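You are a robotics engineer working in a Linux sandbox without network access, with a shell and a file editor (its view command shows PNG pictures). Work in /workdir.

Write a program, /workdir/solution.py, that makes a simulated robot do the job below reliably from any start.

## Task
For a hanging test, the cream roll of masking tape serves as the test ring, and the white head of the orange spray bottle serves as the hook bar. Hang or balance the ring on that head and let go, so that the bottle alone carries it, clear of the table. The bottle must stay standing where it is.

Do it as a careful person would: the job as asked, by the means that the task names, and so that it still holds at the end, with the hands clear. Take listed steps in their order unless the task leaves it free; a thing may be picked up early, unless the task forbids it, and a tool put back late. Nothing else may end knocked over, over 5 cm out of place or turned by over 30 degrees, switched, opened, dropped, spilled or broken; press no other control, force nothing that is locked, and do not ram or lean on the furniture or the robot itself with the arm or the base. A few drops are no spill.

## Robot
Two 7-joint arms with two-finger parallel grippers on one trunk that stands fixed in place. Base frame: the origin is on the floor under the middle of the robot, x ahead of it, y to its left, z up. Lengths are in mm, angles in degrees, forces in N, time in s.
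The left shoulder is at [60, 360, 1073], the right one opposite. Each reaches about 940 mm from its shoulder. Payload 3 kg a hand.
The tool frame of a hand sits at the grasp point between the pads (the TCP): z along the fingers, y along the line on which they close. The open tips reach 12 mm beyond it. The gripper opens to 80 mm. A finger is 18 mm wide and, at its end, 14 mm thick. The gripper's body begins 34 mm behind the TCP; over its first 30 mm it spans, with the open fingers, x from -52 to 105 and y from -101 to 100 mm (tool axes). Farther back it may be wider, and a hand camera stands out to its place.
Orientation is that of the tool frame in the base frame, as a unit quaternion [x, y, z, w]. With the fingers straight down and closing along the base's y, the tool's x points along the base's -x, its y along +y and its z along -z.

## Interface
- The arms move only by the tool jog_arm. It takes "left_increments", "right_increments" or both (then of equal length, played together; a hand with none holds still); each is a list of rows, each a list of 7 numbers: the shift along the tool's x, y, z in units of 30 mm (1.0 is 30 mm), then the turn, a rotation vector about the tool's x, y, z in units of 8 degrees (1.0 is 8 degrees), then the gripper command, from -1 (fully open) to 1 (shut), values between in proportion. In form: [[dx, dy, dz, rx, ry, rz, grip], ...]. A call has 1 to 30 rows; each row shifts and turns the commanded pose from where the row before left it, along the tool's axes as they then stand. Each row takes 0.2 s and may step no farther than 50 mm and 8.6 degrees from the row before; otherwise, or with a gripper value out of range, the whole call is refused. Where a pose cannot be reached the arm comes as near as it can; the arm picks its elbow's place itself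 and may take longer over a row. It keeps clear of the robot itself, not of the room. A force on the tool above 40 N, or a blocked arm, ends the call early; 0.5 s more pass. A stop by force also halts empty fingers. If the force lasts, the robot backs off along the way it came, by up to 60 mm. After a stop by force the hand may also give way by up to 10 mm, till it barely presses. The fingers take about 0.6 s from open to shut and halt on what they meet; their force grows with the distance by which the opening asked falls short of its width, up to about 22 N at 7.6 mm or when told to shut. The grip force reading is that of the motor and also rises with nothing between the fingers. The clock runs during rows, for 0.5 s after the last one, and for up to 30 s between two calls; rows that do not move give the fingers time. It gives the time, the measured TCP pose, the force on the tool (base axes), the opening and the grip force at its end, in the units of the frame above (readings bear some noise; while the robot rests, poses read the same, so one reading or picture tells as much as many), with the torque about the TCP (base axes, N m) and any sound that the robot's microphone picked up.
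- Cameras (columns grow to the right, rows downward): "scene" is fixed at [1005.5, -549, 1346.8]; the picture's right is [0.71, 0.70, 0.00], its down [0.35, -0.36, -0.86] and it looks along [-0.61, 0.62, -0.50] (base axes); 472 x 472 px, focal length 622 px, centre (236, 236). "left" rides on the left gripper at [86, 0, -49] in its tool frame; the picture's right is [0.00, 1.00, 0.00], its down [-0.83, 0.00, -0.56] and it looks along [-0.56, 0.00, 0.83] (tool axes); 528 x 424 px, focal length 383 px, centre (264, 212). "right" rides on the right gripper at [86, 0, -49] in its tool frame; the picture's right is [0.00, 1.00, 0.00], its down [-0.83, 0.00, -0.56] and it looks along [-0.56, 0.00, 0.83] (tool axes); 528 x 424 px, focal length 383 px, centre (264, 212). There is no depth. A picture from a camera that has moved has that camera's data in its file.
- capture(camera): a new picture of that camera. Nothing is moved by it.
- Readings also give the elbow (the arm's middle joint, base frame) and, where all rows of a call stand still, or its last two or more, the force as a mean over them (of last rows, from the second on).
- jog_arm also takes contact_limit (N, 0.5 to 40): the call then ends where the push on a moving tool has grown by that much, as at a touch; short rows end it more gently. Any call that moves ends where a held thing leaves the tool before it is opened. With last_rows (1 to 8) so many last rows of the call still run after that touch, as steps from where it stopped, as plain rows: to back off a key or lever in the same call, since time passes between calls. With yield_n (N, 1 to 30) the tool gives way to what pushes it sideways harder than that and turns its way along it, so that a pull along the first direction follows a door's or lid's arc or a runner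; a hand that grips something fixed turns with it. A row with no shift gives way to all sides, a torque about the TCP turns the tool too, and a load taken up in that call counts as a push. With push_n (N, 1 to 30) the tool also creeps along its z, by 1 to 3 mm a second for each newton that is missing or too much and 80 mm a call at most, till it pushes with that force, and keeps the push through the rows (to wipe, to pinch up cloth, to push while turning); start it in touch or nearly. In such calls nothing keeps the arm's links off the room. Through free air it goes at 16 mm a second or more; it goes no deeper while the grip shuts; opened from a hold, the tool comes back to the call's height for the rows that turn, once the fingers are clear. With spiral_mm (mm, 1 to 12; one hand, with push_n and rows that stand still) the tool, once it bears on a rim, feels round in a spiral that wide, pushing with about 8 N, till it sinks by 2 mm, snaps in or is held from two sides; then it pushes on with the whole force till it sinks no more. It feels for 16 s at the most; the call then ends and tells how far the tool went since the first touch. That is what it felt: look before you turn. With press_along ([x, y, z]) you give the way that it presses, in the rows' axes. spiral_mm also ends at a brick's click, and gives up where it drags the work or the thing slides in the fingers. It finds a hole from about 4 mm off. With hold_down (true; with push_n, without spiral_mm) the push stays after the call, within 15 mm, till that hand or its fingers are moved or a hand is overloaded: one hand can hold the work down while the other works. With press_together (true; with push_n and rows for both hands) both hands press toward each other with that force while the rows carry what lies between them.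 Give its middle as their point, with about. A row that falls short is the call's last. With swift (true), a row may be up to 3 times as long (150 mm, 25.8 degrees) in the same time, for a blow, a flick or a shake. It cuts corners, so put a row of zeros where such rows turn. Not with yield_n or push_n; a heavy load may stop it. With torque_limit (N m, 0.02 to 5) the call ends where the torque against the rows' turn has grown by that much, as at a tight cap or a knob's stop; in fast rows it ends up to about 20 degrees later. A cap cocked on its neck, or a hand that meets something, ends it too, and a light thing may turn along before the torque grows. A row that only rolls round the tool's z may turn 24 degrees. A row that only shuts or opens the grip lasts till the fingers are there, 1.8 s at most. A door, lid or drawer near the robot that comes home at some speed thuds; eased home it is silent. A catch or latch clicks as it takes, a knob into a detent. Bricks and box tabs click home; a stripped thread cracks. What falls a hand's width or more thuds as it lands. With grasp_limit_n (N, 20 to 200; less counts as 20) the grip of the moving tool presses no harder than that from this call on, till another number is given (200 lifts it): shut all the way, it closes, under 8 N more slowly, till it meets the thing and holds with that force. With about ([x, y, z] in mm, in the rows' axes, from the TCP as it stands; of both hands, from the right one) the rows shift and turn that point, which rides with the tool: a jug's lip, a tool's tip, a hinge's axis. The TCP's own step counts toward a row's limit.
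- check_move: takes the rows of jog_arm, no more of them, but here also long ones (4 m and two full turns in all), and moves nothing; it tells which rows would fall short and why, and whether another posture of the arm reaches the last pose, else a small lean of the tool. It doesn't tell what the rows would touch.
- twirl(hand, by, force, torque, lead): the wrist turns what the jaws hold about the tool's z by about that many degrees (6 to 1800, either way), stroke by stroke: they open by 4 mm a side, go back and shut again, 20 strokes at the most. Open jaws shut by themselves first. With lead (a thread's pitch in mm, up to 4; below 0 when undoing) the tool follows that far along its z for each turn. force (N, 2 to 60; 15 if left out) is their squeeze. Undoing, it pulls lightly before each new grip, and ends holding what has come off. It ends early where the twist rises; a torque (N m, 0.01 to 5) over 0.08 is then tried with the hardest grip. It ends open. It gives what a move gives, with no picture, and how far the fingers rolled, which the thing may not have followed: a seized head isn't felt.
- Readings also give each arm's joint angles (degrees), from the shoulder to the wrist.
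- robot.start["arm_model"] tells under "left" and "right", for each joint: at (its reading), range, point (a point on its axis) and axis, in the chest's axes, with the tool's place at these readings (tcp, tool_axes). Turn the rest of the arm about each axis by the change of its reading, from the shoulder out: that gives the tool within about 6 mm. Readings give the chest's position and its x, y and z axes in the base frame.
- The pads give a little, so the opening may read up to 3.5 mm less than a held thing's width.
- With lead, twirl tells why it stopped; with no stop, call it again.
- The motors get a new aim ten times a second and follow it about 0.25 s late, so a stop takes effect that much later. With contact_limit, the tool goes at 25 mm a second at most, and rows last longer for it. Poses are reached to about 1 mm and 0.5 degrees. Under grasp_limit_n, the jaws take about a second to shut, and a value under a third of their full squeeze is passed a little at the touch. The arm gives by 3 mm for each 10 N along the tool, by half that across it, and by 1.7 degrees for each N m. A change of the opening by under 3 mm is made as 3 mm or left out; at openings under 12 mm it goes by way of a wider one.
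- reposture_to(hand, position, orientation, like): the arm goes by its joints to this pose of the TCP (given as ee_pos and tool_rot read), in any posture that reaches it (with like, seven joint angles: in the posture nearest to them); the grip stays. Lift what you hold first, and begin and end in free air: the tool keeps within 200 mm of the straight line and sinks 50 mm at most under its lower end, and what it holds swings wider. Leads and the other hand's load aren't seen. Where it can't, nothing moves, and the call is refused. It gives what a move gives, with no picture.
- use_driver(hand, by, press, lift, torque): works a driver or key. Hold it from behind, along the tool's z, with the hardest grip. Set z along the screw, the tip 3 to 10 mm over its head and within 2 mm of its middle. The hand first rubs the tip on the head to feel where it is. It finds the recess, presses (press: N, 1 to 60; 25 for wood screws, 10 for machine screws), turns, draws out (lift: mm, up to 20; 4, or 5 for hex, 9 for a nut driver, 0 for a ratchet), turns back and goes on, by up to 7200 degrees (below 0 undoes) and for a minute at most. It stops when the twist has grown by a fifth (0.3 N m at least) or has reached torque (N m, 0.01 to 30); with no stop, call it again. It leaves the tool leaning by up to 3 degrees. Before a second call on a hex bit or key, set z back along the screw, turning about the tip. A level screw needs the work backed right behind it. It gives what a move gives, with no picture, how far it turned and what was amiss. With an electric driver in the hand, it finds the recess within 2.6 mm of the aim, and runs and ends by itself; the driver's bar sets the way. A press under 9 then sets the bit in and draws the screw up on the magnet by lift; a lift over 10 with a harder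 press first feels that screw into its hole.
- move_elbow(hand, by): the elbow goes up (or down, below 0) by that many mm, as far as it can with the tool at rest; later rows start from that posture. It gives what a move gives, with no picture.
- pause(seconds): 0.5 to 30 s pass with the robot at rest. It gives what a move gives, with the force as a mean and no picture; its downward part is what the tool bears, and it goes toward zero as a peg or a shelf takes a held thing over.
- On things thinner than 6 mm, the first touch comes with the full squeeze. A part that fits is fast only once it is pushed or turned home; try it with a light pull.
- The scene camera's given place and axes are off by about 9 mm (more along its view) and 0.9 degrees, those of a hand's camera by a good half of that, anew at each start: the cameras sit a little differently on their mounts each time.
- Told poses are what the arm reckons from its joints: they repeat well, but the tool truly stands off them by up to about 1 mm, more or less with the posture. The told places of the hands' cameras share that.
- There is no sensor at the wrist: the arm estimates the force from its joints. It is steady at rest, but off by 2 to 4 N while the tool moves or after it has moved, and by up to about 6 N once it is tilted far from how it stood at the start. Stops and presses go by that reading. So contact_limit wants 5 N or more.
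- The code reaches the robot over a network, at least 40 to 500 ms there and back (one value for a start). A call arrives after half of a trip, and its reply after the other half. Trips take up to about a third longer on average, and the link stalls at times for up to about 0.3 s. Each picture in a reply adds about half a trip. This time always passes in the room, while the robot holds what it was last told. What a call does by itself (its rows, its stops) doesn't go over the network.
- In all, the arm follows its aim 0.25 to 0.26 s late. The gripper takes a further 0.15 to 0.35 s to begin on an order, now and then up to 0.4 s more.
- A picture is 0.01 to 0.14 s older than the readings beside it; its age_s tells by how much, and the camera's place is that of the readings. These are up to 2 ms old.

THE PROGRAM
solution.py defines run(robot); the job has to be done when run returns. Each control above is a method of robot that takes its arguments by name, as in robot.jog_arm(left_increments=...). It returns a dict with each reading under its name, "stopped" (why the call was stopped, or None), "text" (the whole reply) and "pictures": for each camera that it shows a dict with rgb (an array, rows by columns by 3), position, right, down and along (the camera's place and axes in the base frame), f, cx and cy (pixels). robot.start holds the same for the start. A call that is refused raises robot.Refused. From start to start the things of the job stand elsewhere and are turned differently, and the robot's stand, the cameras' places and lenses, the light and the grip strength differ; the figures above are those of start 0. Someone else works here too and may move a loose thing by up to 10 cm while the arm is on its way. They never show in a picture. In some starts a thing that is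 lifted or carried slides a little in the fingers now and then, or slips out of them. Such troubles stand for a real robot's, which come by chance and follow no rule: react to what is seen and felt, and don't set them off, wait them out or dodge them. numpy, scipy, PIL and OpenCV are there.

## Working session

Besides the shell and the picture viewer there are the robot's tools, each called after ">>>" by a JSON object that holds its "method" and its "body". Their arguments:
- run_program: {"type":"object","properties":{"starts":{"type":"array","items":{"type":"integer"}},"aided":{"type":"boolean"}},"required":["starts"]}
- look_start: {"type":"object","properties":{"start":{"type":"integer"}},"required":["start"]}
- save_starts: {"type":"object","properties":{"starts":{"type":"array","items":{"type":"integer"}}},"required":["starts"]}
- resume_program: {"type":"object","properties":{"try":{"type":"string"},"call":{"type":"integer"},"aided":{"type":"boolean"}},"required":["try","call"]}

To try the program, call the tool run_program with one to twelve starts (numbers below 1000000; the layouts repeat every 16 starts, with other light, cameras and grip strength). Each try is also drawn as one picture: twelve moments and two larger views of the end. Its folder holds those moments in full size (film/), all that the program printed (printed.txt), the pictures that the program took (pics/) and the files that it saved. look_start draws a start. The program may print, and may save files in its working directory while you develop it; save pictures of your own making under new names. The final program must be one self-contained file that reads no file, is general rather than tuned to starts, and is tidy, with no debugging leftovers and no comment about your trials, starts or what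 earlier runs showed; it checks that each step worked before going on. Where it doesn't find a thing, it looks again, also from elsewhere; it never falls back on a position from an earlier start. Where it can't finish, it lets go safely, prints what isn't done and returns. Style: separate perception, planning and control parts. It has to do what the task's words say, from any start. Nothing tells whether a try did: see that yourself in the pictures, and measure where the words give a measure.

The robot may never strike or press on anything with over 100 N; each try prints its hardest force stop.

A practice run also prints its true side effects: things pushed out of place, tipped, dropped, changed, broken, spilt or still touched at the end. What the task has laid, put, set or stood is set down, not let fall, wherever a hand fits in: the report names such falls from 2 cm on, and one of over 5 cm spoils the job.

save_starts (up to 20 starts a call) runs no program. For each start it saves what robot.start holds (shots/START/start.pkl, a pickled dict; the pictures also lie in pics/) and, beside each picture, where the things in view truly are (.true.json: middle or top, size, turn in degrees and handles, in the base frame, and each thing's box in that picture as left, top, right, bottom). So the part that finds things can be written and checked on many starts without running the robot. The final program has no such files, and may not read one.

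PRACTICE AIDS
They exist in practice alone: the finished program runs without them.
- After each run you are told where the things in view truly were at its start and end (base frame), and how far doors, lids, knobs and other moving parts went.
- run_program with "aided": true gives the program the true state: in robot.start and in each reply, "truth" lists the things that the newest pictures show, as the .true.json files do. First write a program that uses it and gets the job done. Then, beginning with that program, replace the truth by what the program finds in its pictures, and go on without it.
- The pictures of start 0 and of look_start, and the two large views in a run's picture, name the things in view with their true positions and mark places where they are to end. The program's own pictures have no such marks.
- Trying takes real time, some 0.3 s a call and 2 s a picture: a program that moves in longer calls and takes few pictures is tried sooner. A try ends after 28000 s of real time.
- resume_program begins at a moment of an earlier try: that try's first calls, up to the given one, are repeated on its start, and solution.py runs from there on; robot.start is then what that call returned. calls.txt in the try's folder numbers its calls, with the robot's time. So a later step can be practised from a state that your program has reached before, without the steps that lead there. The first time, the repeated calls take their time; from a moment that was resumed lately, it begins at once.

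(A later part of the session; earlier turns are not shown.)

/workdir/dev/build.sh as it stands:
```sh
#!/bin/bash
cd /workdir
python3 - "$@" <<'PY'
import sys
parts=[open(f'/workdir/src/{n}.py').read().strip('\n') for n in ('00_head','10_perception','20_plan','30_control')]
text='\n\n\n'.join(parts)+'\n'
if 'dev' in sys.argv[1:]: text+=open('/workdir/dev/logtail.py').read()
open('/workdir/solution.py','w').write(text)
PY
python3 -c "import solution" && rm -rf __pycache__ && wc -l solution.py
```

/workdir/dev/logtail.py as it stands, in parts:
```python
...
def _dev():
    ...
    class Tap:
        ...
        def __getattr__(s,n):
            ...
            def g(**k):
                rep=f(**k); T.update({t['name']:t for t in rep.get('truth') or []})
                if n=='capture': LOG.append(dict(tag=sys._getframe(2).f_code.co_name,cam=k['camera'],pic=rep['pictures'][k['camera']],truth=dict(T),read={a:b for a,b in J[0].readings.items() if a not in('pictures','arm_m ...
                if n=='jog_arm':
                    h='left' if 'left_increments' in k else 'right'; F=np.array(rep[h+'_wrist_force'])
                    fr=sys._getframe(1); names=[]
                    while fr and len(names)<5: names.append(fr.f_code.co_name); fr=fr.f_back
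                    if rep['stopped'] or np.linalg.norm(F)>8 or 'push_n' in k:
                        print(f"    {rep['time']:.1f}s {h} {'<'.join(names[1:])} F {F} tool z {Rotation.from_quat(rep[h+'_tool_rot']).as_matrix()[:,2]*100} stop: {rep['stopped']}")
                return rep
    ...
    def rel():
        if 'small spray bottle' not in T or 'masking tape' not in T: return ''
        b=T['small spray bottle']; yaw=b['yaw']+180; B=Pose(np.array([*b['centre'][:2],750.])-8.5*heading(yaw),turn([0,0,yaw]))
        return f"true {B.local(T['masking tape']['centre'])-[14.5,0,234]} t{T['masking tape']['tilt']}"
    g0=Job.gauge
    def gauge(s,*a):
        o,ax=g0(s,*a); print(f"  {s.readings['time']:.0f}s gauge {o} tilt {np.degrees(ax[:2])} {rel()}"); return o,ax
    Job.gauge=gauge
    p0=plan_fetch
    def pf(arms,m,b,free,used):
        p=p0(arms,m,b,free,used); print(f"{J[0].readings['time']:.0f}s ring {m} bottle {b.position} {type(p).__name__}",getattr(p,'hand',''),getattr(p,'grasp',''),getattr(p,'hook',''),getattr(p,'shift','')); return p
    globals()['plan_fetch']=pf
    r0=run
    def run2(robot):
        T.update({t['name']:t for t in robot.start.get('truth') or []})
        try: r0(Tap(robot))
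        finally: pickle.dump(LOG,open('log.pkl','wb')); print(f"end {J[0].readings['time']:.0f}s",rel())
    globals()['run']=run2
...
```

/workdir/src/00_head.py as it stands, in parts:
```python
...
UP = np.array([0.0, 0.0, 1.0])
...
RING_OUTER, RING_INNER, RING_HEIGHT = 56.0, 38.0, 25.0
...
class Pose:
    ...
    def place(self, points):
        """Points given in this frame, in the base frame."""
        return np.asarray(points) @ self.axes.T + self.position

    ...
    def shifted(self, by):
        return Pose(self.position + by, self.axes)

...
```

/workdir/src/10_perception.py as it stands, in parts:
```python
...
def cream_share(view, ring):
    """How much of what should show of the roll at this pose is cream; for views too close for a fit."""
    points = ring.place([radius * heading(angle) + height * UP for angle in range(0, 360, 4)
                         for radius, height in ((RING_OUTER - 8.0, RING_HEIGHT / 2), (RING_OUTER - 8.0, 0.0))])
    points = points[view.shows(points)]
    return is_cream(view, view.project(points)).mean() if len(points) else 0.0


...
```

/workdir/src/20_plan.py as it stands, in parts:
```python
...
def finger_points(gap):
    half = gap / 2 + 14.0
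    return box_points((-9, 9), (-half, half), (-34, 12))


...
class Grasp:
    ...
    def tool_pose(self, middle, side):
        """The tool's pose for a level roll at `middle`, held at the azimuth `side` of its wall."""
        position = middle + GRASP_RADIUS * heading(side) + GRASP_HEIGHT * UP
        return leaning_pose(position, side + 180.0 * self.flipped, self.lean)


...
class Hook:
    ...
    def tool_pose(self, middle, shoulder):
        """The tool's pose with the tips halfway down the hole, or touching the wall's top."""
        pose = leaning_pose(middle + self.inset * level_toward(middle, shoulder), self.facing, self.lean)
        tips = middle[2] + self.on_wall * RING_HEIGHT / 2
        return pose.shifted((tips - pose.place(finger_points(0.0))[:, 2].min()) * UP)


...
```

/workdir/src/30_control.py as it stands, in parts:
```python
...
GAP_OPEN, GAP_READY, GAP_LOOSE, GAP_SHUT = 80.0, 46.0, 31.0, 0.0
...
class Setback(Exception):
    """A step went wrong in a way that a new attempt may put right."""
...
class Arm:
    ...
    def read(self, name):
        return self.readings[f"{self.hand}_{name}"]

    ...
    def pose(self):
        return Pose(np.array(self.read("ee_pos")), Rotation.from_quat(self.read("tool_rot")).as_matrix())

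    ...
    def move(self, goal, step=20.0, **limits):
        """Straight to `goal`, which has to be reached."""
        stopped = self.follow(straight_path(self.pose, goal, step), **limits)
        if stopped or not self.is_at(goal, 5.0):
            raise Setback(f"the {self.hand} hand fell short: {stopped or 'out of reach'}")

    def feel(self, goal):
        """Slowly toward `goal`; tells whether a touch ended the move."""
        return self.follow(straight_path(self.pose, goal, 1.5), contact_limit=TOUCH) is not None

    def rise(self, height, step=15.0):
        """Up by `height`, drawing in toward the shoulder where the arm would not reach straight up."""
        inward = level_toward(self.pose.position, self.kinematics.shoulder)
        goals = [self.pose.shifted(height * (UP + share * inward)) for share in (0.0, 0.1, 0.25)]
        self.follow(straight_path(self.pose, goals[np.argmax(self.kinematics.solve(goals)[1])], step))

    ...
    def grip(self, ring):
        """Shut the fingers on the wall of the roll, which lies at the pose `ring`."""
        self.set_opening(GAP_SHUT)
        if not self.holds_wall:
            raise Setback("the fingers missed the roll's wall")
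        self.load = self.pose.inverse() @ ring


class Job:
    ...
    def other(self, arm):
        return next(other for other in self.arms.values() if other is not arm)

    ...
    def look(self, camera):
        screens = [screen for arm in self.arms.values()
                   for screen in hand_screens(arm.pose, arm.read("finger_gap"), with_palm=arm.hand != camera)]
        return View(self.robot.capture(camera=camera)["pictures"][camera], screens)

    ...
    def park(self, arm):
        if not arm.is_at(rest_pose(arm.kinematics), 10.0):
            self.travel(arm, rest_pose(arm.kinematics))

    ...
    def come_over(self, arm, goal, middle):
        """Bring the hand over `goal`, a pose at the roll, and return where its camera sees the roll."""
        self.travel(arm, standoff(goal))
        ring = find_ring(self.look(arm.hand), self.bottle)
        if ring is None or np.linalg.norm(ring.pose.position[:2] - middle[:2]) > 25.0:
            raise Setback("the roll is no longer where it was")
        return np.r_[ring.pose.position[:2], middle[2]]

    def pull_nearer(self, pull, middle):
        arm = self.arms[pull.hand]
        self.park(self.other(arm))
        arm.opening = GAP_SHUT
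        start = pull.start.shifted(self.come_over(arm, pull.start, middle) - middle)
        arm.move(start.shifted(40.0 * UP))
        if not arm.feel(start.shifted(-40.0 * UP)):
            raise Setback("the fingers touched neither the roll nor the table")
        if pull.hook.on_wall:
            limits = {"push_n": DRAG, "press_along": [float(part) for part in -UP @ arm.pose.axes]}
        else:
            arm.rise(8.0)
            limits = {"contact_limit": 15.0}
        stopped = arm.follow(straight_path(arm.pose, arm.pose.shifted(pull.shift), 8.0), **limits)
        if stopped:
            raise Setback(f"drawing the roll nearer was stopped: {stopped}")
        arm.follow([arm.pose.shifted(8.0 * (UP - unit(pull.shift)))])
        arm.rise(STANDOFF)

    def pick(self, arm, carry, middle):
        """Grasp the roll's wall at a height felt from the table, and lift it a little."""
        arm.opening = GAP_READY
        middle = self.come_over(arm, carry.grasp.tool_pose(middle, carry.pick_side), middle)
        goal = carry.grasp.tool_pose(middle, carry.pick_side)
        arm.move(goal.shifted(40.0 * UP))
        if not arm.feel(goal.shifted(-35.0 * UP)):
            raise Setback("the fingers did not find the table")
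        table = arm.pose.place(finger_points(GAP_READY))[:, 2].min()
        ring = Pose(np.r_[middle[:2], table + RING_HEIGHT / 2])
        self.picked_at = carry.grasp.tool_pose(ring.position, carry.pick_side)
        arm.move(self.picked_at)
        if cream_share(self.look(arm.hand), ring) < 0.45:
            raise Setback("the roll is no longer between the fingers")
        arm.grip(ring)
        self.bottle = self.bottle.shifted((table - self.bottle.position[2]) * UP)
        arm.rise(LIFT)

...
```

View /workdir/runs/029_start1057/film.png

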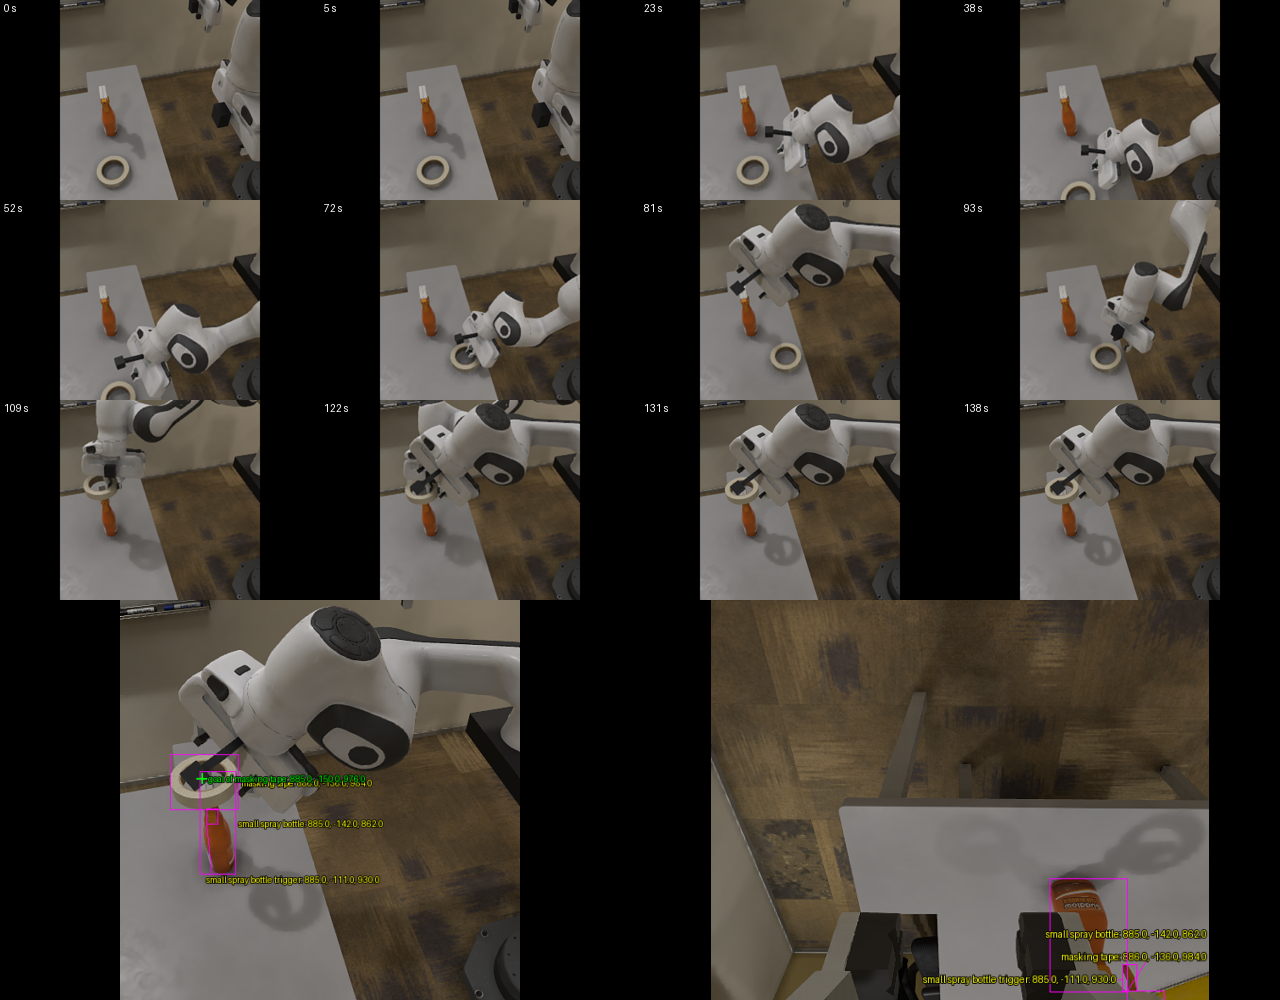

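```bash
cd /workdir; cat runs/029_start1057/calls.txt | paste - - - -; ls runs/029_start1057/pics | grep png | tr '\n' ' '
```

```text
1 0.1 s capture	2 0.2 s capture	3 0.3 s capture	4 4.5 s capture
5 4.7 s capture	6 4.8 s capture	7 15.7 s jog_arm	8 22.5 s jog_arm
9 22.6 s capture	10 24.5 s jog_arm	11 31.1 s jog_arm	12 35.1 s jog_arm
13 37.6 s jog_arm	14 39.1 s pause	15 41.4 s jog_arm	16 41.4 s capture
17 41.5 s capture	18 41.6 s capture	19 51.9 s jog_arm	20 52.0 s capture
21 53.8 s jog_arm	22 60.4 s jog_arm	23 62.4 s jog_arm	24 63.2 s jog_arm
25 71.6 s jog_arm	26 72.3 s jog_arm	27 74.5 s jog_arm	28 74.6 s capture
29 74.7 s capture	30 74.8 s capture	31 81.0 s jog_arm	32 81.1 s capture
33 86.8 s jog_arm	34 92.6 s jog_arm	35 92.7 s capture	36 94.8 s jog_arm
37 101.7 s jog_arm	38 102.4 s jog_arm	39 102.5 s capture	40 104.2 s jog_arm
41 105.5 s jog_arm	42 109.2 s jog_arm	43 114.6 s jog_arm	44 114.7 s capture
45 115.8 s jog_arm	46 117.8 s jog_arm	47 117.9 s capture	48 118.8 s jog_arm
49 119.5 s jog_arm	50 122.1 s jog_arm	51 122.2 s capture	52 123.5 s jog_arm
53 123.6 s capture	54 125.6 s jog_arm	55 130.2 s jog_arm	56 130.3 s capture
57 130.4 s capture	58 130.5 s capture	59 137.6 s pause	60 137.7 s capture
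000_left.png 000_right.png 000_scene.png 001_left.png 002_right.png 003_scene.png 004_left.png 005_right.png 006_scene.png 011_left.png 020_left.png 021_right.png 022_scene.png 025_left.png 035_left.png 036_right.png 037_scene.png 040_left.png 045_right.png 050_right.png 056_left.png 060_left.png 065_left.png 067_left.png 071_left.png 072_right.png 073_scene.png 076_left.png 
```

```bash
cd /workdir
python3 - <<'PY'
def sub(path, old, new):
    s=open(path).read()
    assert s.count(old)==1, (path, old, s.count(old))
    open(path,'w').write(s.replace(old,new))
C='src/30_control.py'
sub(C,'''    def pull_nearer(self, pull, middle):
        arm = self.arms[pull.hand]
        self.park(self.other(arm))
        arm.opening = GAP_SHUT
        start = pull.start.shifted(self.come_over(arm, pull.start, middle) - middle)
        arm.move(start.shifted(40.0 * UP))
        if not arm.feel(start.shifted(-40.0 * UP)):
            raise Setback("the fingers touched neither the roll nor the table")
        if pull.hook.on_wall:
''','''    def check_ring_at(self, arm, ring):
        """The hand is down at the roll; see that it still lies at the pose `ring`."""
        if cream_share(self.look(arm.hand), ring) < 0.45:
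            raise Setback("the roll is no longer at the fingers")

    def pull_nearer(self, pull, middle):
        """Set the shut fingers into the roll's hole or on its wall, and draw it over the table."""
        arm = self.arms[pull.hand]
        self.park(self.other(arm))
        arm.opening = GAP_SHUT
        seen = self.come_over(arm, pull.start, middle)
        table = arm.touch_down(pull.start.shifted(seen - middle)) - pull.hook.on_wall * RING_HEIGHT
        self.check_ring_at(arm, Pose(np.r_[seen[:2], table + RING_HEIGHT / 2]))
        if pull.hook.on_wall:
''')
sub(C,'''        goal = carry.grasp.tool_pose(middle, carry.pick_side)
        arm.move(goal.shifted(40.0 * UP))
        if not arm.feel(goal.shifted(-35.0 * UP)):
            raise Setback("the fingers did not find the table")
        table = arm.pose.place(finger_points(GAP_READY))[:, 2].min()
''','''        table = arm.touch_down(carry.grasp.tool_pose(middle, carry.pick_side))
''')
sub(C,'''        if cream_share(self.look(arm.hand), ring) < 0.45:
            raise Setback("the roll is no longer between the fingers")
        arm.grip(ring)
''','''        self.check_ring_at(arm, ring)
        arm.grip(ring)
''')
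sub(C,'''    def rise(self, height, step=15.0):
''','''    def touch_down(self, goal):
        """Down through `goal` till the fingers touch; returns the height of their tips."""
        self.move(goal.shifted(40.0 * UP))
        if not self.feel(goal.shifted(-40.0 * UP)):
            raise Setback("the fingers touched neither the roll nor the table")
        return self.pose.place(finger_points(self.opening))[:, 2].min()

    def rise(self, height, step=15.0):
''')
p='dev/logtail.py'
s=open(p).read()
s=s.replace("""    p0=plan_fetch
""","""    c0=cream_share
    def cs(v,r):
        x=c0(v,r); print(f"  cream {x:.2f} expected {r.position} true {T.get('masking tape',{}).get('centre')}"); return x
    globals()['cream_share']=cs
    p0=plan_fetch
""").replace("if rep['stopped'] or np.linalg.norm(F)>8 or 'push_n' in k:","if (rep['stopped'] and 'as was asked' not in rep['stopped']) or np.linalg.norm(F)>12 or 'push_n' in k:").replace("stop: {rep['stopped']}","stop: {(rep['stopped'] or '')[:80]}")
open(p,'w').write(s)
PY
dev/build.sh dev
```

```text
1370 solution.py
```

>>> {"method": "run_program", "body": {"starts": [1057,123,206,113,1041,1035,1022,203,209,139,1019,211], "aided": true}}

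```text
start 1057: the program ran to its end; ended at 126 s after 59 calls; force stops 1, the hardest at 40 N; side effects: none; picture: runs/030_start1057/film.png
truly, at the start (base frame, mm): masking tape middle [900.0, 50.0, 762.0], turned -90.0 degrees; small spray bottle middle [885.0, -142.0, 862.0], turned -90.0 degrees
truly, at the end (base frame, mm): masking tape middle [886.0, -137.0, 984.0], turned -49.0 degrees; small spray bottle middle [885.0, -142.0, 862.0], turned -90.0 degrees; small spray bottle trigger middle [885.0, -111.0, 930.0], turned to -0.0 degrees (shut 0.0, open 20.0)
truly, parts that move: small spray bottle trigger turns from 0 (shut) to 20 (open) degrees: -0 at the start, -0 to -0 on the way, -0 at the end; left notepad cover turns from 0 (shut) to 182 (open) degrees: -0 at the start, -0 to -0 on the way, -0 at the end; right notepad cover turns from 0 (shut) to 182 (open) degrees: -0 at the start, -0 to -0 on the way, -0 at the end
0s ring [898.   45.3 757.9] bottle [ 886.2 -153.3  745.4] Pull left  Hook(inset=19.0, facing=260, lean=40) [-124.   -14.4   -0. ]
    32.7s left follow<feel<touch_down<pull_nearer F [-2.2  0.7  0.8] tool z [ 63.4 -11.1 -76.6] stop: stopped in row 5 (left hand): the force on the tool passed its limit at 40 N (th
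  cream 0.21 expected [903.8  51.4 761.9] true [927.0, 126.0, 762.0]
Trying again: the roll is no longer at the fingers
37s ring [932.4 128.  757.9] bottle [ 886.2 -153.3  745.4] Pull left  Hook(inset=33.0, facing=260, lean=39) [-115.  -147.2   -0. ]
  cream 1.00 expected [930.  127.9 753.9] true [926.0, 126.0, 762.0]
    60.9s left follow<pull_nearer<fetch<attempt F [0.8 6.5 8.2] tool z [ 62.4 -11.1 -77.4] stop: 
64s ring [817.8 -10.8 757.9] bottle [ 886.2 -153.3  745.4] Carry right Grasp(flipped=False, lean=-20)  
  cream 0.98 expected [811.2 -14.6 762.9] true [813.0, -13.0, 762.0]
  103s gauge [ 2.4 -1.  25. ] tilt [ 0.1 -0.1] true [ 5. -1. 28.] t0
  106s gauge [3.  0.1 0. ] tilt [0.  0.2] true [3. 0. 0.] t0
  110s gauge [ 0.7 -0.4  0. ] tilt [-0.5  0.6] true [0. 0. 0.] t1
  112s gauge [ 0.1 -0.6  0. ] tilt [-1.2  0.7] true [-1. -1.  0.] t1
Done: the roll rests on the bottle's head.
end 125s true [-1. -1.  0.] t1

start 123: the program ran to its end; ended at 96 s after 50 calls; force stops 1, the hardest at 40 N; side effects: none; picture: runs/030_start123/film.png
truly, at the start (base frame, mm): masking tape middle [850.0, 0.0, 762.0], turned -90.0 degrees; small spray bottle middle [835.0, -192.0, 862.0], turned -90.0 degrees
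truly, at the end (base frame, mm): masking tape middle [835.0, -184.0, 984.0], turned -79.0 degrees; small spray bottle middle [835.0, -191.0, 862.0], turned -90.0 degrees; small spray bottle trigger middle [835.0, -161.0, 930.0], turned to -0.0 degrees (shut 0.0, open 20.0)
truly, parts that move: small spray bottle trigger turns from 0 (shut) to 20 (open) degrees: -0 at the start, -0 to -0 on the way, -0 at the end; left notepad cover turns from 0 (shut) to 182 (open) degrees: -0 at the start, -0 to -0 on the way, -0 at the end; right notepad cover turns from 0 (shut) to 182 (open) degrees: -0 at the start, -0 to -0 on the way, -0 at the end
0s ring [840.4   3.  751.6] bottle [ 834.2 -192.2  739.1] Pull left  Hook(inset=8.0, facing=260, lean=35) [-84.7  -3.7  -0. ]
    27.2s left follow<feel<touch_down<pull_nearer F [ 1.  -3.   1.7] tool z [ 56.4  -9.9 -82. ] stop: stopped in row 30 (left hand): the force on the tool passed its limit at 40 N (t
  cream 0.83 expected [851.6  -6.9 763.3] true [850.0, 0.0, 762.0]
35s ring [785.1 -13.7 751.6] bottle [ 834.2 -192.2  739.1] Carry right Grasp(flipped=False, lean=0)  
  cream 1.00 expected [779.6  -7.5 763.1] true [782.0, -7.0, 762.0]
  74s gauge [ 6.7 -5.6 25. ] tilt [0.8 0.2] true [11. -6. 28.] t1
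  78s gauge [ 2.7 -0.   0. ] tilt [1.3 0.6] true [4. 0. 0.] t1
  82s gauge [0.6 0.3 0. ] tilt [1. 1.] true [1. 0. 0.] t1
  83s gauge [0.9 0.2 0. ] tilt [0.8 0.7] true [1. 0. 0.] t1
Done: the roll rests on the bottle's head.
end 96s true [1. 0. 0.] t1

start 206: the program ran to its end; ended at 120 s after 65 calls; force stops 0; side effects: none; picture: runs/030_start206/film.png
truly, at the start (base frame, mm): masking tape middle [850.0, 50.0, 762.0], turned -90.0 degrees; small spray bottle middle [835.0, -142.0, 862.0], turned -90.0 degrees; small spray bottle trigger middle [835.0, -111.0, 930.0], turned to -0.0 degrees (shut 0.0, open 20.0)
truly, at the end (base frame, mm): masking tape middle [835.0, -139.0, 983.0], turned -82.0 degrees; small spray bottle middle [835.0, -141.0, 862.0], turned -90.0 degrees; small spray bottle trigger middle [835.0, -111.0, 930.0], turned to -0.0 degrees (shut 0.0, open 20.0)
truly, parts that move: small spray bottle trigger turns from 0 (shut) to 20 (open) degrees: -0 at the start, -0 to -0 on the way, -0 at the end; left notepad cover turns from 0 (shut) to 182 (open) degrees: -0 at the start, -0 to -0 on the way, -0 at the end; right notepad cover turns from 0 (shut) to 182 (open) degrees: -0 at the start, -0 to -0 on the way, -0 at the end
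0s ring [864.4  54.2 759.4] bottle [ 838.8 -147.7  746.9] Pull left  Hook(inset=8.0, facing=260, lean=35) [-84.3  -9.   -0. ]
  cream 1.00 expected [845.6  47.9 762.6] true [850.0, 50.0, 762.0]
40s ring [771.5  37.4 759.4] bottle [ 838.8 -147.7  746.9] Carry right Grasp(flipped=False, lean=0)  
  cream 1.00 expected [774.4  41.3 762.8] true [775.0, 40.0, 762.0]
  82s gauge [-5.4  0.4 23.5] tilt [2.7 0.7] true [-14.   0.  20.] t2
  86s gauge [-3.7 -0.   0. ] tilt [-1.9  2.9] true [-8.  0. -1.] t4
  91s gauge [-2.7 -0.8  0. ] tilt [-0.4  3. ] true [-5. -1.  0.] t4
  96s gauge [-1.8 -0.6  0. ] tilt [-0.1  3.3] true [-4. -1.  0.] t4
  97s gauge [-4.1 -2.   0. ] tilt [-2.4 -4.5] true [-8. -2. -2.] t6
  99s gauge [0.2 0.1 0. ] tilt [-0.6  0.6] true [-2.  0.  0.] t2
  103s gauge [-0.2  0.   0. ] tilt [-0.3  1. ] true [-3.  0. -1.] t2
  105s gauge [-0.6 -0.1  0. ] tilt [-0.4  0.4] true [-4.  0. -1.] t2
Done: the roll rests on the bottle's head.
end 120s true [-4.  0. -1.] t2

start 113: the program ran to its end; ended at 110 s after 52 calls; force stops 0; side effects: none; picture: runs/030_start113/film.png
truly, at the start (base frame, mm): masking tape middle [900.0, 50.0, 762.0], turned -90.0 degrees; small spray bottle middle [885.0, -142.0, 862.0], turned -90.0 degrees; small spray bottle trigger middle [885.0, -111.0, 930.0], turned to -0.0 degrees (shut 0.0, open 20.0)
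truly, at the end (base frame, mm): masking tape middle [886.0, -136.0, 984.0], turned -70.0 degrees; small spray bottle middle [885.0, -141.0, 862.0], turned -90.0 degrees; small spray bottle trigger middle [885.0, -111.0, 930.0], turned to -0.0 degrees (shut 0.0, open 20.0)
truly, parts that move: small spray bottle trigger turns from 0 (shut) to 20 (open) degrees: -0 at the start, -0 to -0 on the way, -0 at the end; left notepad cover turns from 0 (shut) to 182 (open) degrees: -0 at the start, -0 to -0 on the way, -0 at the end; right notepad cover turns from 0 (shut) to 182 (open) degrees: -0 at the start, -0 to -0 on the way, -0 at the end
0s ring [896.4  53.  766.5] bottle [ 880.3 -147.1  754. ] Pull left  Hook(inset=19.0, facing=260, lean=35) [-123.9  -15.5   -0. ]
  cream 1.00 expected [904.3  49.2 766.8] true [899.0, 50.0, 762.0]
44s ring [793.7  34.4 766.5] bottle [ 880.3 -147.1  754. ] Carry right Grasp(flipped=False, lean=-20)  
  cream 0.98 expected [784.3  33.3 762.9] true [788.0, 36.0, 762.0]
  86s gauge [ 3.9 -7.9 25. ] tilt [ 0.5 -0.1] true [ 7. -8. 27.] t0
  90s gauge [ 2.1 -0.3  0. ] tilt [0.2 0.8] true [2. 0. 0.] t1
  95s gauge [-0.  -0.8  0. ] tilt [-0.1  1.1] true [-1. -1.  0.] t1
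  97s gauge [-0.1 -1.3  0. ] tilt [-0.5 -0.4] true [-1. -1.  0.] t1
Done: the roll rests on the bottle's head.
end 110s true [-1. -1.  0.] t1

start 1041: the program ran to its end; ended at 139 s after 66 calls; force stops 0; side effects: none; picture: runs/030_start1041/film.png
truly, at the start (base frame, mm): masking tape middle [900.0, 50.0, 762.0], turned -90.0 degrees; small spray bottle middle [885.0, -142.0, 862.0], turned -90.0 degrees; small spray bottle trigger middle [885.0, -111.0, 930.0], turned to -0.0 degrees (shut 0.0, open 20.0)
truly, at the end (base frame, mm): masking tape middle [885.0, -138.0, 983.0], turned -42.0 degrees; small spray bottle middle [885.0, -142.0, 862.0], turned -90.0 degrees; small spray bottle trigger middle [885.0, -111.0, 930.0], turned to -0.0 degrees (shut 0.0, open 20.0)
truly, parts that move: small spray bottle trigger turns from 0 (shut) to 20 (open) degrees: -0 at the start, -0 to -0 on the way, -0 at the end; left notepad cover turns from 0 (shut) to 182 (open) degrees: -0 at the start, -0 to -0 on the way, -0 at the end; right notepad cover turns from 0 (shut) to 182 (open) degrees: -0 at the start, -0 to -0 on the way, -0 at the end
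8s ring [898.7  47.1 758.7] bottle [ 885.4 -156.8  746.2] Pull left  Hook(inset=19.0, facing=260, lean=40) [-124.   -14.6   -0. ]
  cream 0.14 expected [899.2  51.7 773.6] true [857.0, 125.0, 762.0]
Trying again: the roll is no longer at the fingers
39s ring [857.1 126.4 758.7] bottle [ 885.4 -156.8  746.2] Pull left  Hook(inset=8.0, facing=80, lean=-15) [ -94.5 -100.9   -0. ]
  cream 1.00 expected [852.2 122.9 762.3] true [857.0, 125.0, 762.0]
76s ring [760.4  39.  758.7] bottle [ 885.4 -156.8  746.2] Carry right Grasp(flipped=False, lean=-20)  
  cream 1.00 expected [759.6  36.  762.5] true [765.0, 41.0, 762.0]
  112s gauge [ 5.6  1.1 25. ] tilt [0.3 0.1] true [ 7.  1. 27.] t0
  116s gauge [2.3 0.6 0. ] tilt [-0.1  0.7] true [2. 1. 0.] t1
  120s gauge [ 0.5 -1.   0. ] tilt [-0.4  1.3] true [ 0. -1.  0.] t1
  124s gauge [0.2 0.  0. ] tilt [-0.7  1.8] true [0. 0. 0.] t2
  126s gauge [-1.3 -0.2 -0.3] tilt [-1.5 -0.6] true [-2.  0. -1.] t2
Done: the roll rests on the bottle's head.
end 139s true [-2.  0. -1.] t2

start 1035: the program ran to its end; ended at 114 s after 56 calls; force stops 0; side effects: none; picture: runs/030_start1035/film.png
truly, at the start (base frame, mm): masking tape middle [850.0, 0.0, 762.0], turned -90.0 degrees; small spray bottle middle [835.0, -192.0, 862.0], turned -90.0 degrees
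truly, at the end (base frame, mm): masking tape middle [835.0, -185.0, 984.0], turned -74.0 degrees; small spray bottle middle [835.0, -191.0, 862.0], turned -90.0 degrees; small spray bottle trigger middle [835.0, -161.0, 930.0], turned to -0.0 degrees (shut 0.0, open 20.0)
truly, parts that move: small spray bottle trigger turns from 0 (shut) to 20 (open) degrees: -0 at the start, -0 to -0 on the way, -0 at the end; left notepad cover turns from 0 (shut) to 182 (open) degrees: -0 at the start, -0 to -0 on the way, -0 at the end; right notepad cover turns from 0 (shut) to 182 (open) degrees: -0 at the start, -0 to -0 on the way, -0 at the end
0s ring [849.3   2.9 760.2] bottle [ 838.8 -196.2  747.7] Pull left  Hook(inset=8.0, facing=260, lean=35) [-84.7  -3.6  -0. ]
  cream 1.00 expected [850.7  -2.5 763.1] true [850.0, 0.0, 762.0]
40s ring [784.6  -7.7 760.2] bottle [ 838.8 -196.2  747.7] Carry right Grasp(flipped=False, lean=0)  
  cream 1.00 expected [781.8  -1.8 762.9] true [783.0, -4.0, 762.0]
  84s gauge [-4.3 -2.7 25. ] tilt [ 0.7 -0.1] true [ 0. -3. 29.] t0
  88s gauge [ 4.5 -0.1  0. ] tilt [0.9 0.2] true [4. 0. 1.] t0
  93s gauge [ 0.2 -1.2  0. ] tilt [0.7 0.6] true [ 0. -1.  1.] t1
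  98s gauge [ 0.8 -0.2  0. ] tilt [0.4 1. ] true [0. 0. 0.] t1
  100s gauge [ 1.3 -0.4  0. ] tilt [-0.3  0. ] true [0. 0. 0.] t1
Done: the roll rests on the bottle's head.
end 114s true [0. 0. 0.] t1

start 1022: the program ran to its end; ended at 142 s after 69 calls; force stops 0; side effects: none; picture: runs/030_start1022/film.png
truly, at the start (base frame, mm): masking tape middle [850.0, 50.0, 762.0], turned -90.0 degrees; small spray bottle middle [835.0, -142.0, 862.0], turned -90.0 degrees; small spray bottle trigger middle [835.0, -111.0, 930.0], turned to -0.0 degrees (shut 0.0, open 20.0)
truly, at the end (base frame, mm): masking tape middle [835.0, -138.0, 984.0], turned -175.0 degrees; small spray bottle middle [835.0, -142.0, 862.0], turned -90.0 degrees; small spray bottle trigger middle [835.0, -111.0, 930.0], turned to -0.0 degrees (shut 0.0, open 20.0)
truly, parts that move: small spray bottle trigger turns from 0 (shut) to 20 (open) degrees: -0 at the start, -0 to -0 on the way, -0 at the end; left notepad cover turns from 0 (shut) to 182 (open) degrees: -0 at the start, -0 to -0 on the way, -0 at the end; right notepad cover turns from 0 (shut) to 182 (open) degrees: -0 at the start, -0 to -0 on the way, -0 at the end
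0s ring [854.   48.  762.1] bottle [ 829.7 -149.8  749.6] Pull left  Hook(inset=8.0, facing=260, lean=25) [-84.4  -8.5  -0. ]
  cream 1.00 expected [850.   50.6 762.9] true [850.0, 50.0, 762.0]
36s ring [786.   42.2 762.1] bottle [ 829.7 -149.8  749.6] Carry right Grasp(flipped=False, lean=0)  
  cream 1.00 expected [785.6  39.6 762.9] true [785.0, 42.0, 762.0]
    68.7s right follow<travel<carry_to_seat<fetch F [0.6 0.  0.1] tool z [   0.6   -1.4 -100. ] stop: stopped in row 5 (right hand): the held thing left the tool; the commanded pose 
Trying again: the roll slipped out of the fingers
70s ring [669.1  33.1 762.9] bottle [ 833.8 -151.2  750.4] Carry right Grasp(flipped=True, lean=0)  
  cream 1.00 expected [665.4  34.2 762.8] true [668.0, 36.0, 762.0]
  120s gauge [ 6.9 -0.1 25. ] tilt [ 1.2 -0.4] true [ 2.  1. 23.] t0
  123s gauge [-4.   0.5  0. ] tilt [1.1 0.2] true [-4.  1.  0.] t1
  127s gauge [0.3 0.1 0. ] tilt [0.6 0.9] true [0. 0. 0.] t1
  129s gauge [-0.6 -0.7  0. ] tilt [0.1 0. ] true [-2.  0.  0.] t1
Done: the roll rests on the bottle's head.
end 142s true [-2.  0.  0.] t1

start 203: the program ran to its end; ended at 118 s after 63 calls; force stops 0; side effects: none; picture: runs/030_start203/film.png
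truly, at the start (base frame, mm): masking tape middle [850.0, 0.0, 762.0], turned -90.0 degrees; small spray bottle middle [835.0, -192.0, 862.0], turned -90.0 degrees; small spray bottle trigger middle [835.0, -161.0, 930.0], turned to -0.0 degrees (shut 0.0, open 20.0)
truly, at the end (base frame, mm): masking tape middle [834.0, -188.0, 984.0], turned -70.0 degrees; small spray bottle middle [835.0, -191.0, 862.0], turned -90.0 degrees; small spray bottle trigger middle [835.0, -161.0, 930.0], turned to -0.0 degrees (shut 0.0, open 20.0)
truly, parts that move: small spray bottle trigger turns from 0 (shut) to 20 (open) degrees: -0 at the start, -0 to -0 on the way, -0 at the end; left notepad cover turns from 0 (shut) to 182 (open) degrees: -0 at the start, -0 to -0 on the way, -0 at the end; right notepad cover turns from 0 (shut) to 182 (open) degrees: -0 at the start, -0 to -0 on the way, -0 at the end
0s ring [860.6  -6.  759.8] bottle [ 838.5 -204.7  747.3] Pull left  Hook(inset=19.0, facing=260, lean=35) [-74.7  -7.2  -0. ]
  cream 0.71 expected [845.5   7.  779.4] true [850.0, 0.0, 762.0]
33s ring [843.6   7.8 759.8] bottle [ 838.5 -204.7  747.3] Pull left  Hook(inset=8.0, facing=260, lean=35) [-67.5 -56.8  -0. ]
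  cream 1.00 expected [844.    7.7 765.8] true [848.0, 1.0, 762.0]
Trying again: drawing the roll nearer was stopped: stopped in row 8 (left hand): the force on the tool changed by as much as was asked; the commanded pose now lies on the row's line, as far along as the tool got
57s ring [816.6 -11.1 759.8] bottle [ 838.5 -204.7  747.3] Carry right Grasp(flipped=False, lean=-10)  
  cream 0.94 expected [823.7 -15.6 763. ] true [820.0, -18.0, 762.0]
  96s gauge [-0.5 10.4 25. ] tilt [ 1.1 -0.4] true [ 2. 11. 28.] t1
  100s gauge [ 4.3 -0.4  0. ] tilt [0.7 0.1] true [3. 0. 0.] t0
  104s gauge [ 0.7 -0.2  0. ] tilt [-0.1  0.6] true [-1.  0.  0.] t1
  106s gauge [-0.4 -0.   0. ] tilt [-0.7 -0.2] true [-3.  1.  0.] t2
Done: the roll rests on the bottle's head.
end 118s true [-3.  1.  0.] t2

start 209: the program ran to its end; ended at 224 s after 94 calls; force stops 0; side effects: none; picture: runs/030_start209/film.png
truly, at the start (base frame, mm): masking tape middle [900.0, 50.0, 762.0], turned -90.0 degrees; small spray bottle middle [885.0, -142.0, 862.0], turned -90.0 degrees
truly, at the end (base frame, mm): masking tape middle [885.0, -136.0, 984.0], turned 25.0 degrees; small spray bottle middle [885.0, -142.0, 862.0], turned -90.0 degrees; small spray bottle trigger middle [885.0, -111.0, 930.0], turned to -0.0 degrees (shut 0.0, open 20.0)
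truly, parts that move: small spray bottle trigger turns from 0 (shut) to 20 (open) degrees: -0 at the start, -0 to -0 on the way, -0 at the end; left notepad cover turns from 0 (shut) to 182 (open) degrees: -0 at the start, -0 to -0 on the way, -0 at the end
0s ring [896.7  46.5 747.3] bottle [ 898.4 -157.8  734.8] Pull left  Hook(inset=33.0, facing=260, lean=39) [-80.7 -99.4  -0. ]
  cream 0.86 expected [901.6  52.7 756.9] true [899.0, 50.0, 762.0]
    36.2s left follow<pull_nearer<fetch<attempt F [1.8 1.6 8.8] tool z [ 62.  -11.2 -77.6] stop: 
40s ring [821.2 -34.5 747.3] bottle [ 898.4 -157.8  734.8] Carry right Grasp(flipped=False, lean=-20)  
  cream 0.78 expected [834.8 -34.3 762.7] true [819.0, -37.0, 762.0]
    74.1s right follow<travel<carry_to_seat<fetch F [0.1 0.3 0.1] tool z [ 29.4  16.8 -94.1] stop: stopped in row 7 (right hand): the held thing left the tool; the commanded pose 
Trying again: the roll slipped out of the fingers
76s ring [830.9  23.4 762.7] bottle [ 886.5 -139.4  750.2] Carry right Grasp(flipped=False, lean=-20)  
  cream 0.74 expected [829.3  27.6 762.9] true [814.0, 20.0, 762.0]
    123.1s right follow<travel<carry_to_seat<fetch F [ 1.  -0.4  1. ] tool z [ 23.   25.1 -94. ] stop: stopped in row 9 (right hand): the held thing left the tool; the commanded pose 
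Trying again: the roll slipped out of the fingers
125s ring [847.9  37.4 762.9] bottle [ 886.9 -139.6  750.4] Pull left  Hook(inset=19.0, facing=60, lean=-15) [-55.2 -63.5  -0. ]
  cream 1.00 expected [828.8  35.3 762.7] true [827.0, 32.0, 762.0]
164s ring [765.6  -3.9 762.9] bottle [ 886.9 -139.6  750.4] Carry right Grasp(flipped=False, lean=-20)  
  cream 0.72 expected [788.2  -4.1 762.7] true [772.0, -7.0, 762.0]
  204s gauge [11.  -1.3 25. ] tilt [-3.3  1.1] true [12. -1. 27.] t4
  208s gauge [-1.  -0.6  0. ] tilt [-2.7  1.6] true [1. 0. 2.] t3
  210s gauge [ 0.4 -0.3 -0. ] tilt [-0.5  0.1] true [0. 0. 0.] t1
Done: the roll rests on the bottle's head.
end 224s true [0. 0. 0.] t1

start 139: the program ran to its end; ended at 328 s after 136 calls; force stops 0; side effects: masking tape on the floor; masking tape was dropped, not set down; picture: runs/030_start139/film.png
truly, at the start (base frame, mm): masking tape middle [850.0, 0.0, 762.0], turned -90.0 degrees; small spray bottle middle [835.0, -192.0, 862.0], turned -90.0 degrees; small spray bottle trigger middle [835.0, -161.0, 930.0], turned to -0.0 degrees (shut 0.0, open 20.0)
truly, at the end (base frame, mm): small spray bottle middle [835.0, -192.0, 862.0], turned -90.0 degrees; small spray bottle trigger middle [835.0, -161.0, 930.0], turned to -0.0 degrees (shut 0.0, open 20.0)
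truly, parts that move: small spray bottle trigger turns from 0 (shut) to 20 (open) degrees: -0 at the start, -0 to -0 on the way, -0 at the end; left notepad cover turns from 0 (shut) to 182 (open) degrees: -0 at the start, -0 to -0 on the way, -0 at the end; right notepad cover turns from 0 (shut) to 182 (open) degrees: -0 at the start, -0 to -0 on the way, -0 at the end
0s ring [846.5  -8.6 776.9] bottle [ 825.6 -196.6  764.4] Pull left  Hook(inset=8.0, facing=260, lean=35) [-84.8  -2.4  -0. ]
  cream 0.92 expected [847.9   0.6 764. ] true [850.0, 0.0, 762.0]
44s ring [778.   -1.3 776.9] bottle [ 825.6 -196.6  764.4] Carry right Grasp(flipped=False, lean=0)  
  cream 1.00 expected [772.  -10.7 764.2] true [779.0, -3.0, 762.0]
    84.4s right follow<travel<carry_to_seat<fetch F [-1.3  0.8 -1.8] tool z [   0.1   -1.7 -100. ] stop: stopped in row 5 (right hand): the held thing left the tool; the commanded pose 
Trying again: the roll slipped out of the fingers
86s ring [776.2 -21.3 764.2] bottle [ 831.9 -190.   751.7] Carry right Grasp(flipped=False, lean=0)  
  cream 1.00 expected [776.8 -21.4 764. ] true [784.0, -13.0, 762.0]
    134.1s right follow<travel<carry_to_seat<fetch F [-1.2  0.6 -0.9] tool z [   0.1   -1.7 -100. ] stop: stopped in row 5 (right hand): the held thing left the tool; the commanded pose 
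Trying again: the roll slipped out of the fingers
136s ring [776.7 -36.6 764. ] bottle [ 832.  -190.3  751.5] Carry right Grasp(flipped=True, lean=0)  
  cream 1.00 expected [785.9 -19.2 764.1] true [784.0, -29.0, 762.0]
    185.4s right follow<travel<carry_to_seat<fetch F [-0.8  0.1 -0.7] tool z [   0.1   -0.5 -100. ] stop: stopped in row 8 (right hand): the held thing left the tool; the commanded pose 
Trying again: the roll slipped out of the fingers
188s ring [799.1  -3.  764.1] bottle [ 835.1 -188.6  751.6] Carry right Grasp(flipped=False, lean=-10)  
  cream 1.00 expected [784.8 -18.1 764.4] true [796.0, -13.0, 762.0]
    233.1s right follow<travel<carry_to_seat<fetch F [-0.7  1.2 -0.2] tool z [ 12.3  10.9 -98.6] stop: stopped in row 5 (right hand): the held thing left the tool; the commanded pose 
Trying again: the roll slipped out of the fingers
235s ring [690.1  54.1 764.4] bottle [ 832.7 -189.8  751.9] Carry right Grasp(flipped=False, lean=10)  
  cream 1.00 expected [694.6  53.7 764. ] true [701.0, 57.0, 762.0]
    280.9s right follow<travel<carry_to_seat<fetch F [-1.4  1.8 -1.9] tool z [ -7.7 -16.2 -98.4] stop: stopped in row 5 (right hand): the held thing left the tool; the commanded pose 
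Trying again: the roll slipped out of the fingers
Not done: the roll is not seen to rest on the bottle's head; the roll was not found on the table.
end 326s true [ 318.  510. -972.] t180

start 1019: the program ran to its end; ended at 95 s after 47 calls; force stops 0; side effects: none; picture: runs/030_start1019/film.png
truly, at the start (base frame, mm): masking tape middle [850.0, 0.0, 762.0], turned -90.0 degrees; small spray bottle middle [835.0, -192.0, 862.0], turned -90.0 degrees; small spray bottle trigger middle [835.0, -161.0, 930.0], turned to -0.0 degrees (shut 0.0, open 20.0)
truly, at the end (base frame, mm): masking tape middle [835.0, -181.0, 984.0], turned -74.0 degrees; small spray bottle middle [835.0, -192.0, 862.0], turned -90.0 degrees; small spray bottle trigger middle [835.0, -161.0, 930.0], turned to -0.0 degrees (shut 0.0, open 20.0)
truly, parts that move: small spray bottle trigger turns from 0 (shut) to 20 (open) degrees: -0 at the start, -0 to -0 on the way, -0 at the end; left notepad cover turns from 0 (shut) to 182 (open) degrees: -0 at the start, -0 to -0 on the way, -0 at the end; right notepad cover turns from 0 (shut) to 182 (open) degrees: -0 at the start, -0 to -0 on the way, -0 at the end
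0s ring [853.2  -0.2 761.4] bottle [ 836.4 -202.   748.9] Pull left  Hook(inset=8.0, facing=260, lean=35) [-84.7  -3.3  -0. ]
  cream 1.00 expected [847.9   2.2 762.1] true [850.0, 0.0, 762.0]
38s ring [779.3   0.8 761.4] bottle [ 836.4 -202.   748.9] Carry right Grasp(flipped=False, lean=0)  
  cream 1.00 expected [781.3  -0.9 763.2] true [781.0, -2.0, 762.0]
  78s gauge [-5.4  2.8 25. ] tilt [2.  0.1] true [-1.  3. 28.] t0
  81s gauge [ 1.3 -0.2  0. ] tilt [2.3 0.5] true [4. 0. 1.] t0
  82s gauge [ 2.  -0.2  0. ] tilt [1.8 0.3] true [5. 0. 0.] t0
Done: the roll rests on the bottle's head.
end 95s true [5. 0. 0.] t0

start 211: the program ran to its end; ended at 101 s after 54 calls; force stops 0; side effects: none; picture: runs/030_start211/film.png
truly, at the start (base frame, mm): masking tape middle [850.0, 100.0, 762.0], turned -90.0 degrees; small spray bottle middle [835.0, -92.0, 862.0], turned -90.0 degrees
truly, at the end (base frame, mm): masking tape middle [835.0, -88.0, 984.0], turned -94.0 degrees; small spray bottle middle [835.0, -92.0, 862.0], turned -90.0 degrees; small spray bottle trigger middle [835.0, -61.0, 930.0], turned to -0.0 degrees (shut 0.0, open 20.0)
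truly, parts that move: small spray bottle trigger turns from 0 (shut) to 20 (open) degrees: -0 at the start, -0 to -0 on the way, -0 at the end; left notepad cover turns from 0 (shut) to 182 (open) degrees: -0 at the start, -0 to -0 on the way, -0 at the end; right notepad cover turns from 0 (shut) to 182 (open) degrees: -0 at the start, -0 to -0 on the way, -0 at the end
0s ring [849.1  93.1 758.1] bottle [844.9 -97.  745.6] Pull left  Hook(inset=8.0, facing=60, lean=-15) [-83.8 -13.3  -0. ]
  cream 1.00 expected [845.7  97.9 762.1] true [850.0, 100.0, 762.0]
34s ring [772.1  84.2 758.1] bottle [844.9 -97.  745.6] Carry right Grasp(flipped=False, lean=-10)  
  cream 0.93 expected [776.   88.8 762.7] true [776.0, 86.0, 762.0]
  74s gauge [ 5.2  7.3 25. ] tilt [ 0.  -0.1] true [ 8.  7. 28.] t0
  78s gauge [ 3.7 -0.5  0. ] tilt [-0.1  0.1] true [3. 0. 0.] t0
  82s gauge [ 0.2 -1.   0. ] tilt [-0.3  0.9] true [ 0. -1.  0.] t1
  86s gauge [-0.  0.  0.] tilt [-0.5  1.1] true [0. 0. 0.] t1
  87s gauge [-0.3 -0.4  0. ] tilt [-1.2 -0.4] true [-2.  0.  0.] t1
Done: the roll rests on the bottle's head.
end 101s true [-2.  0.  0.] t1
```

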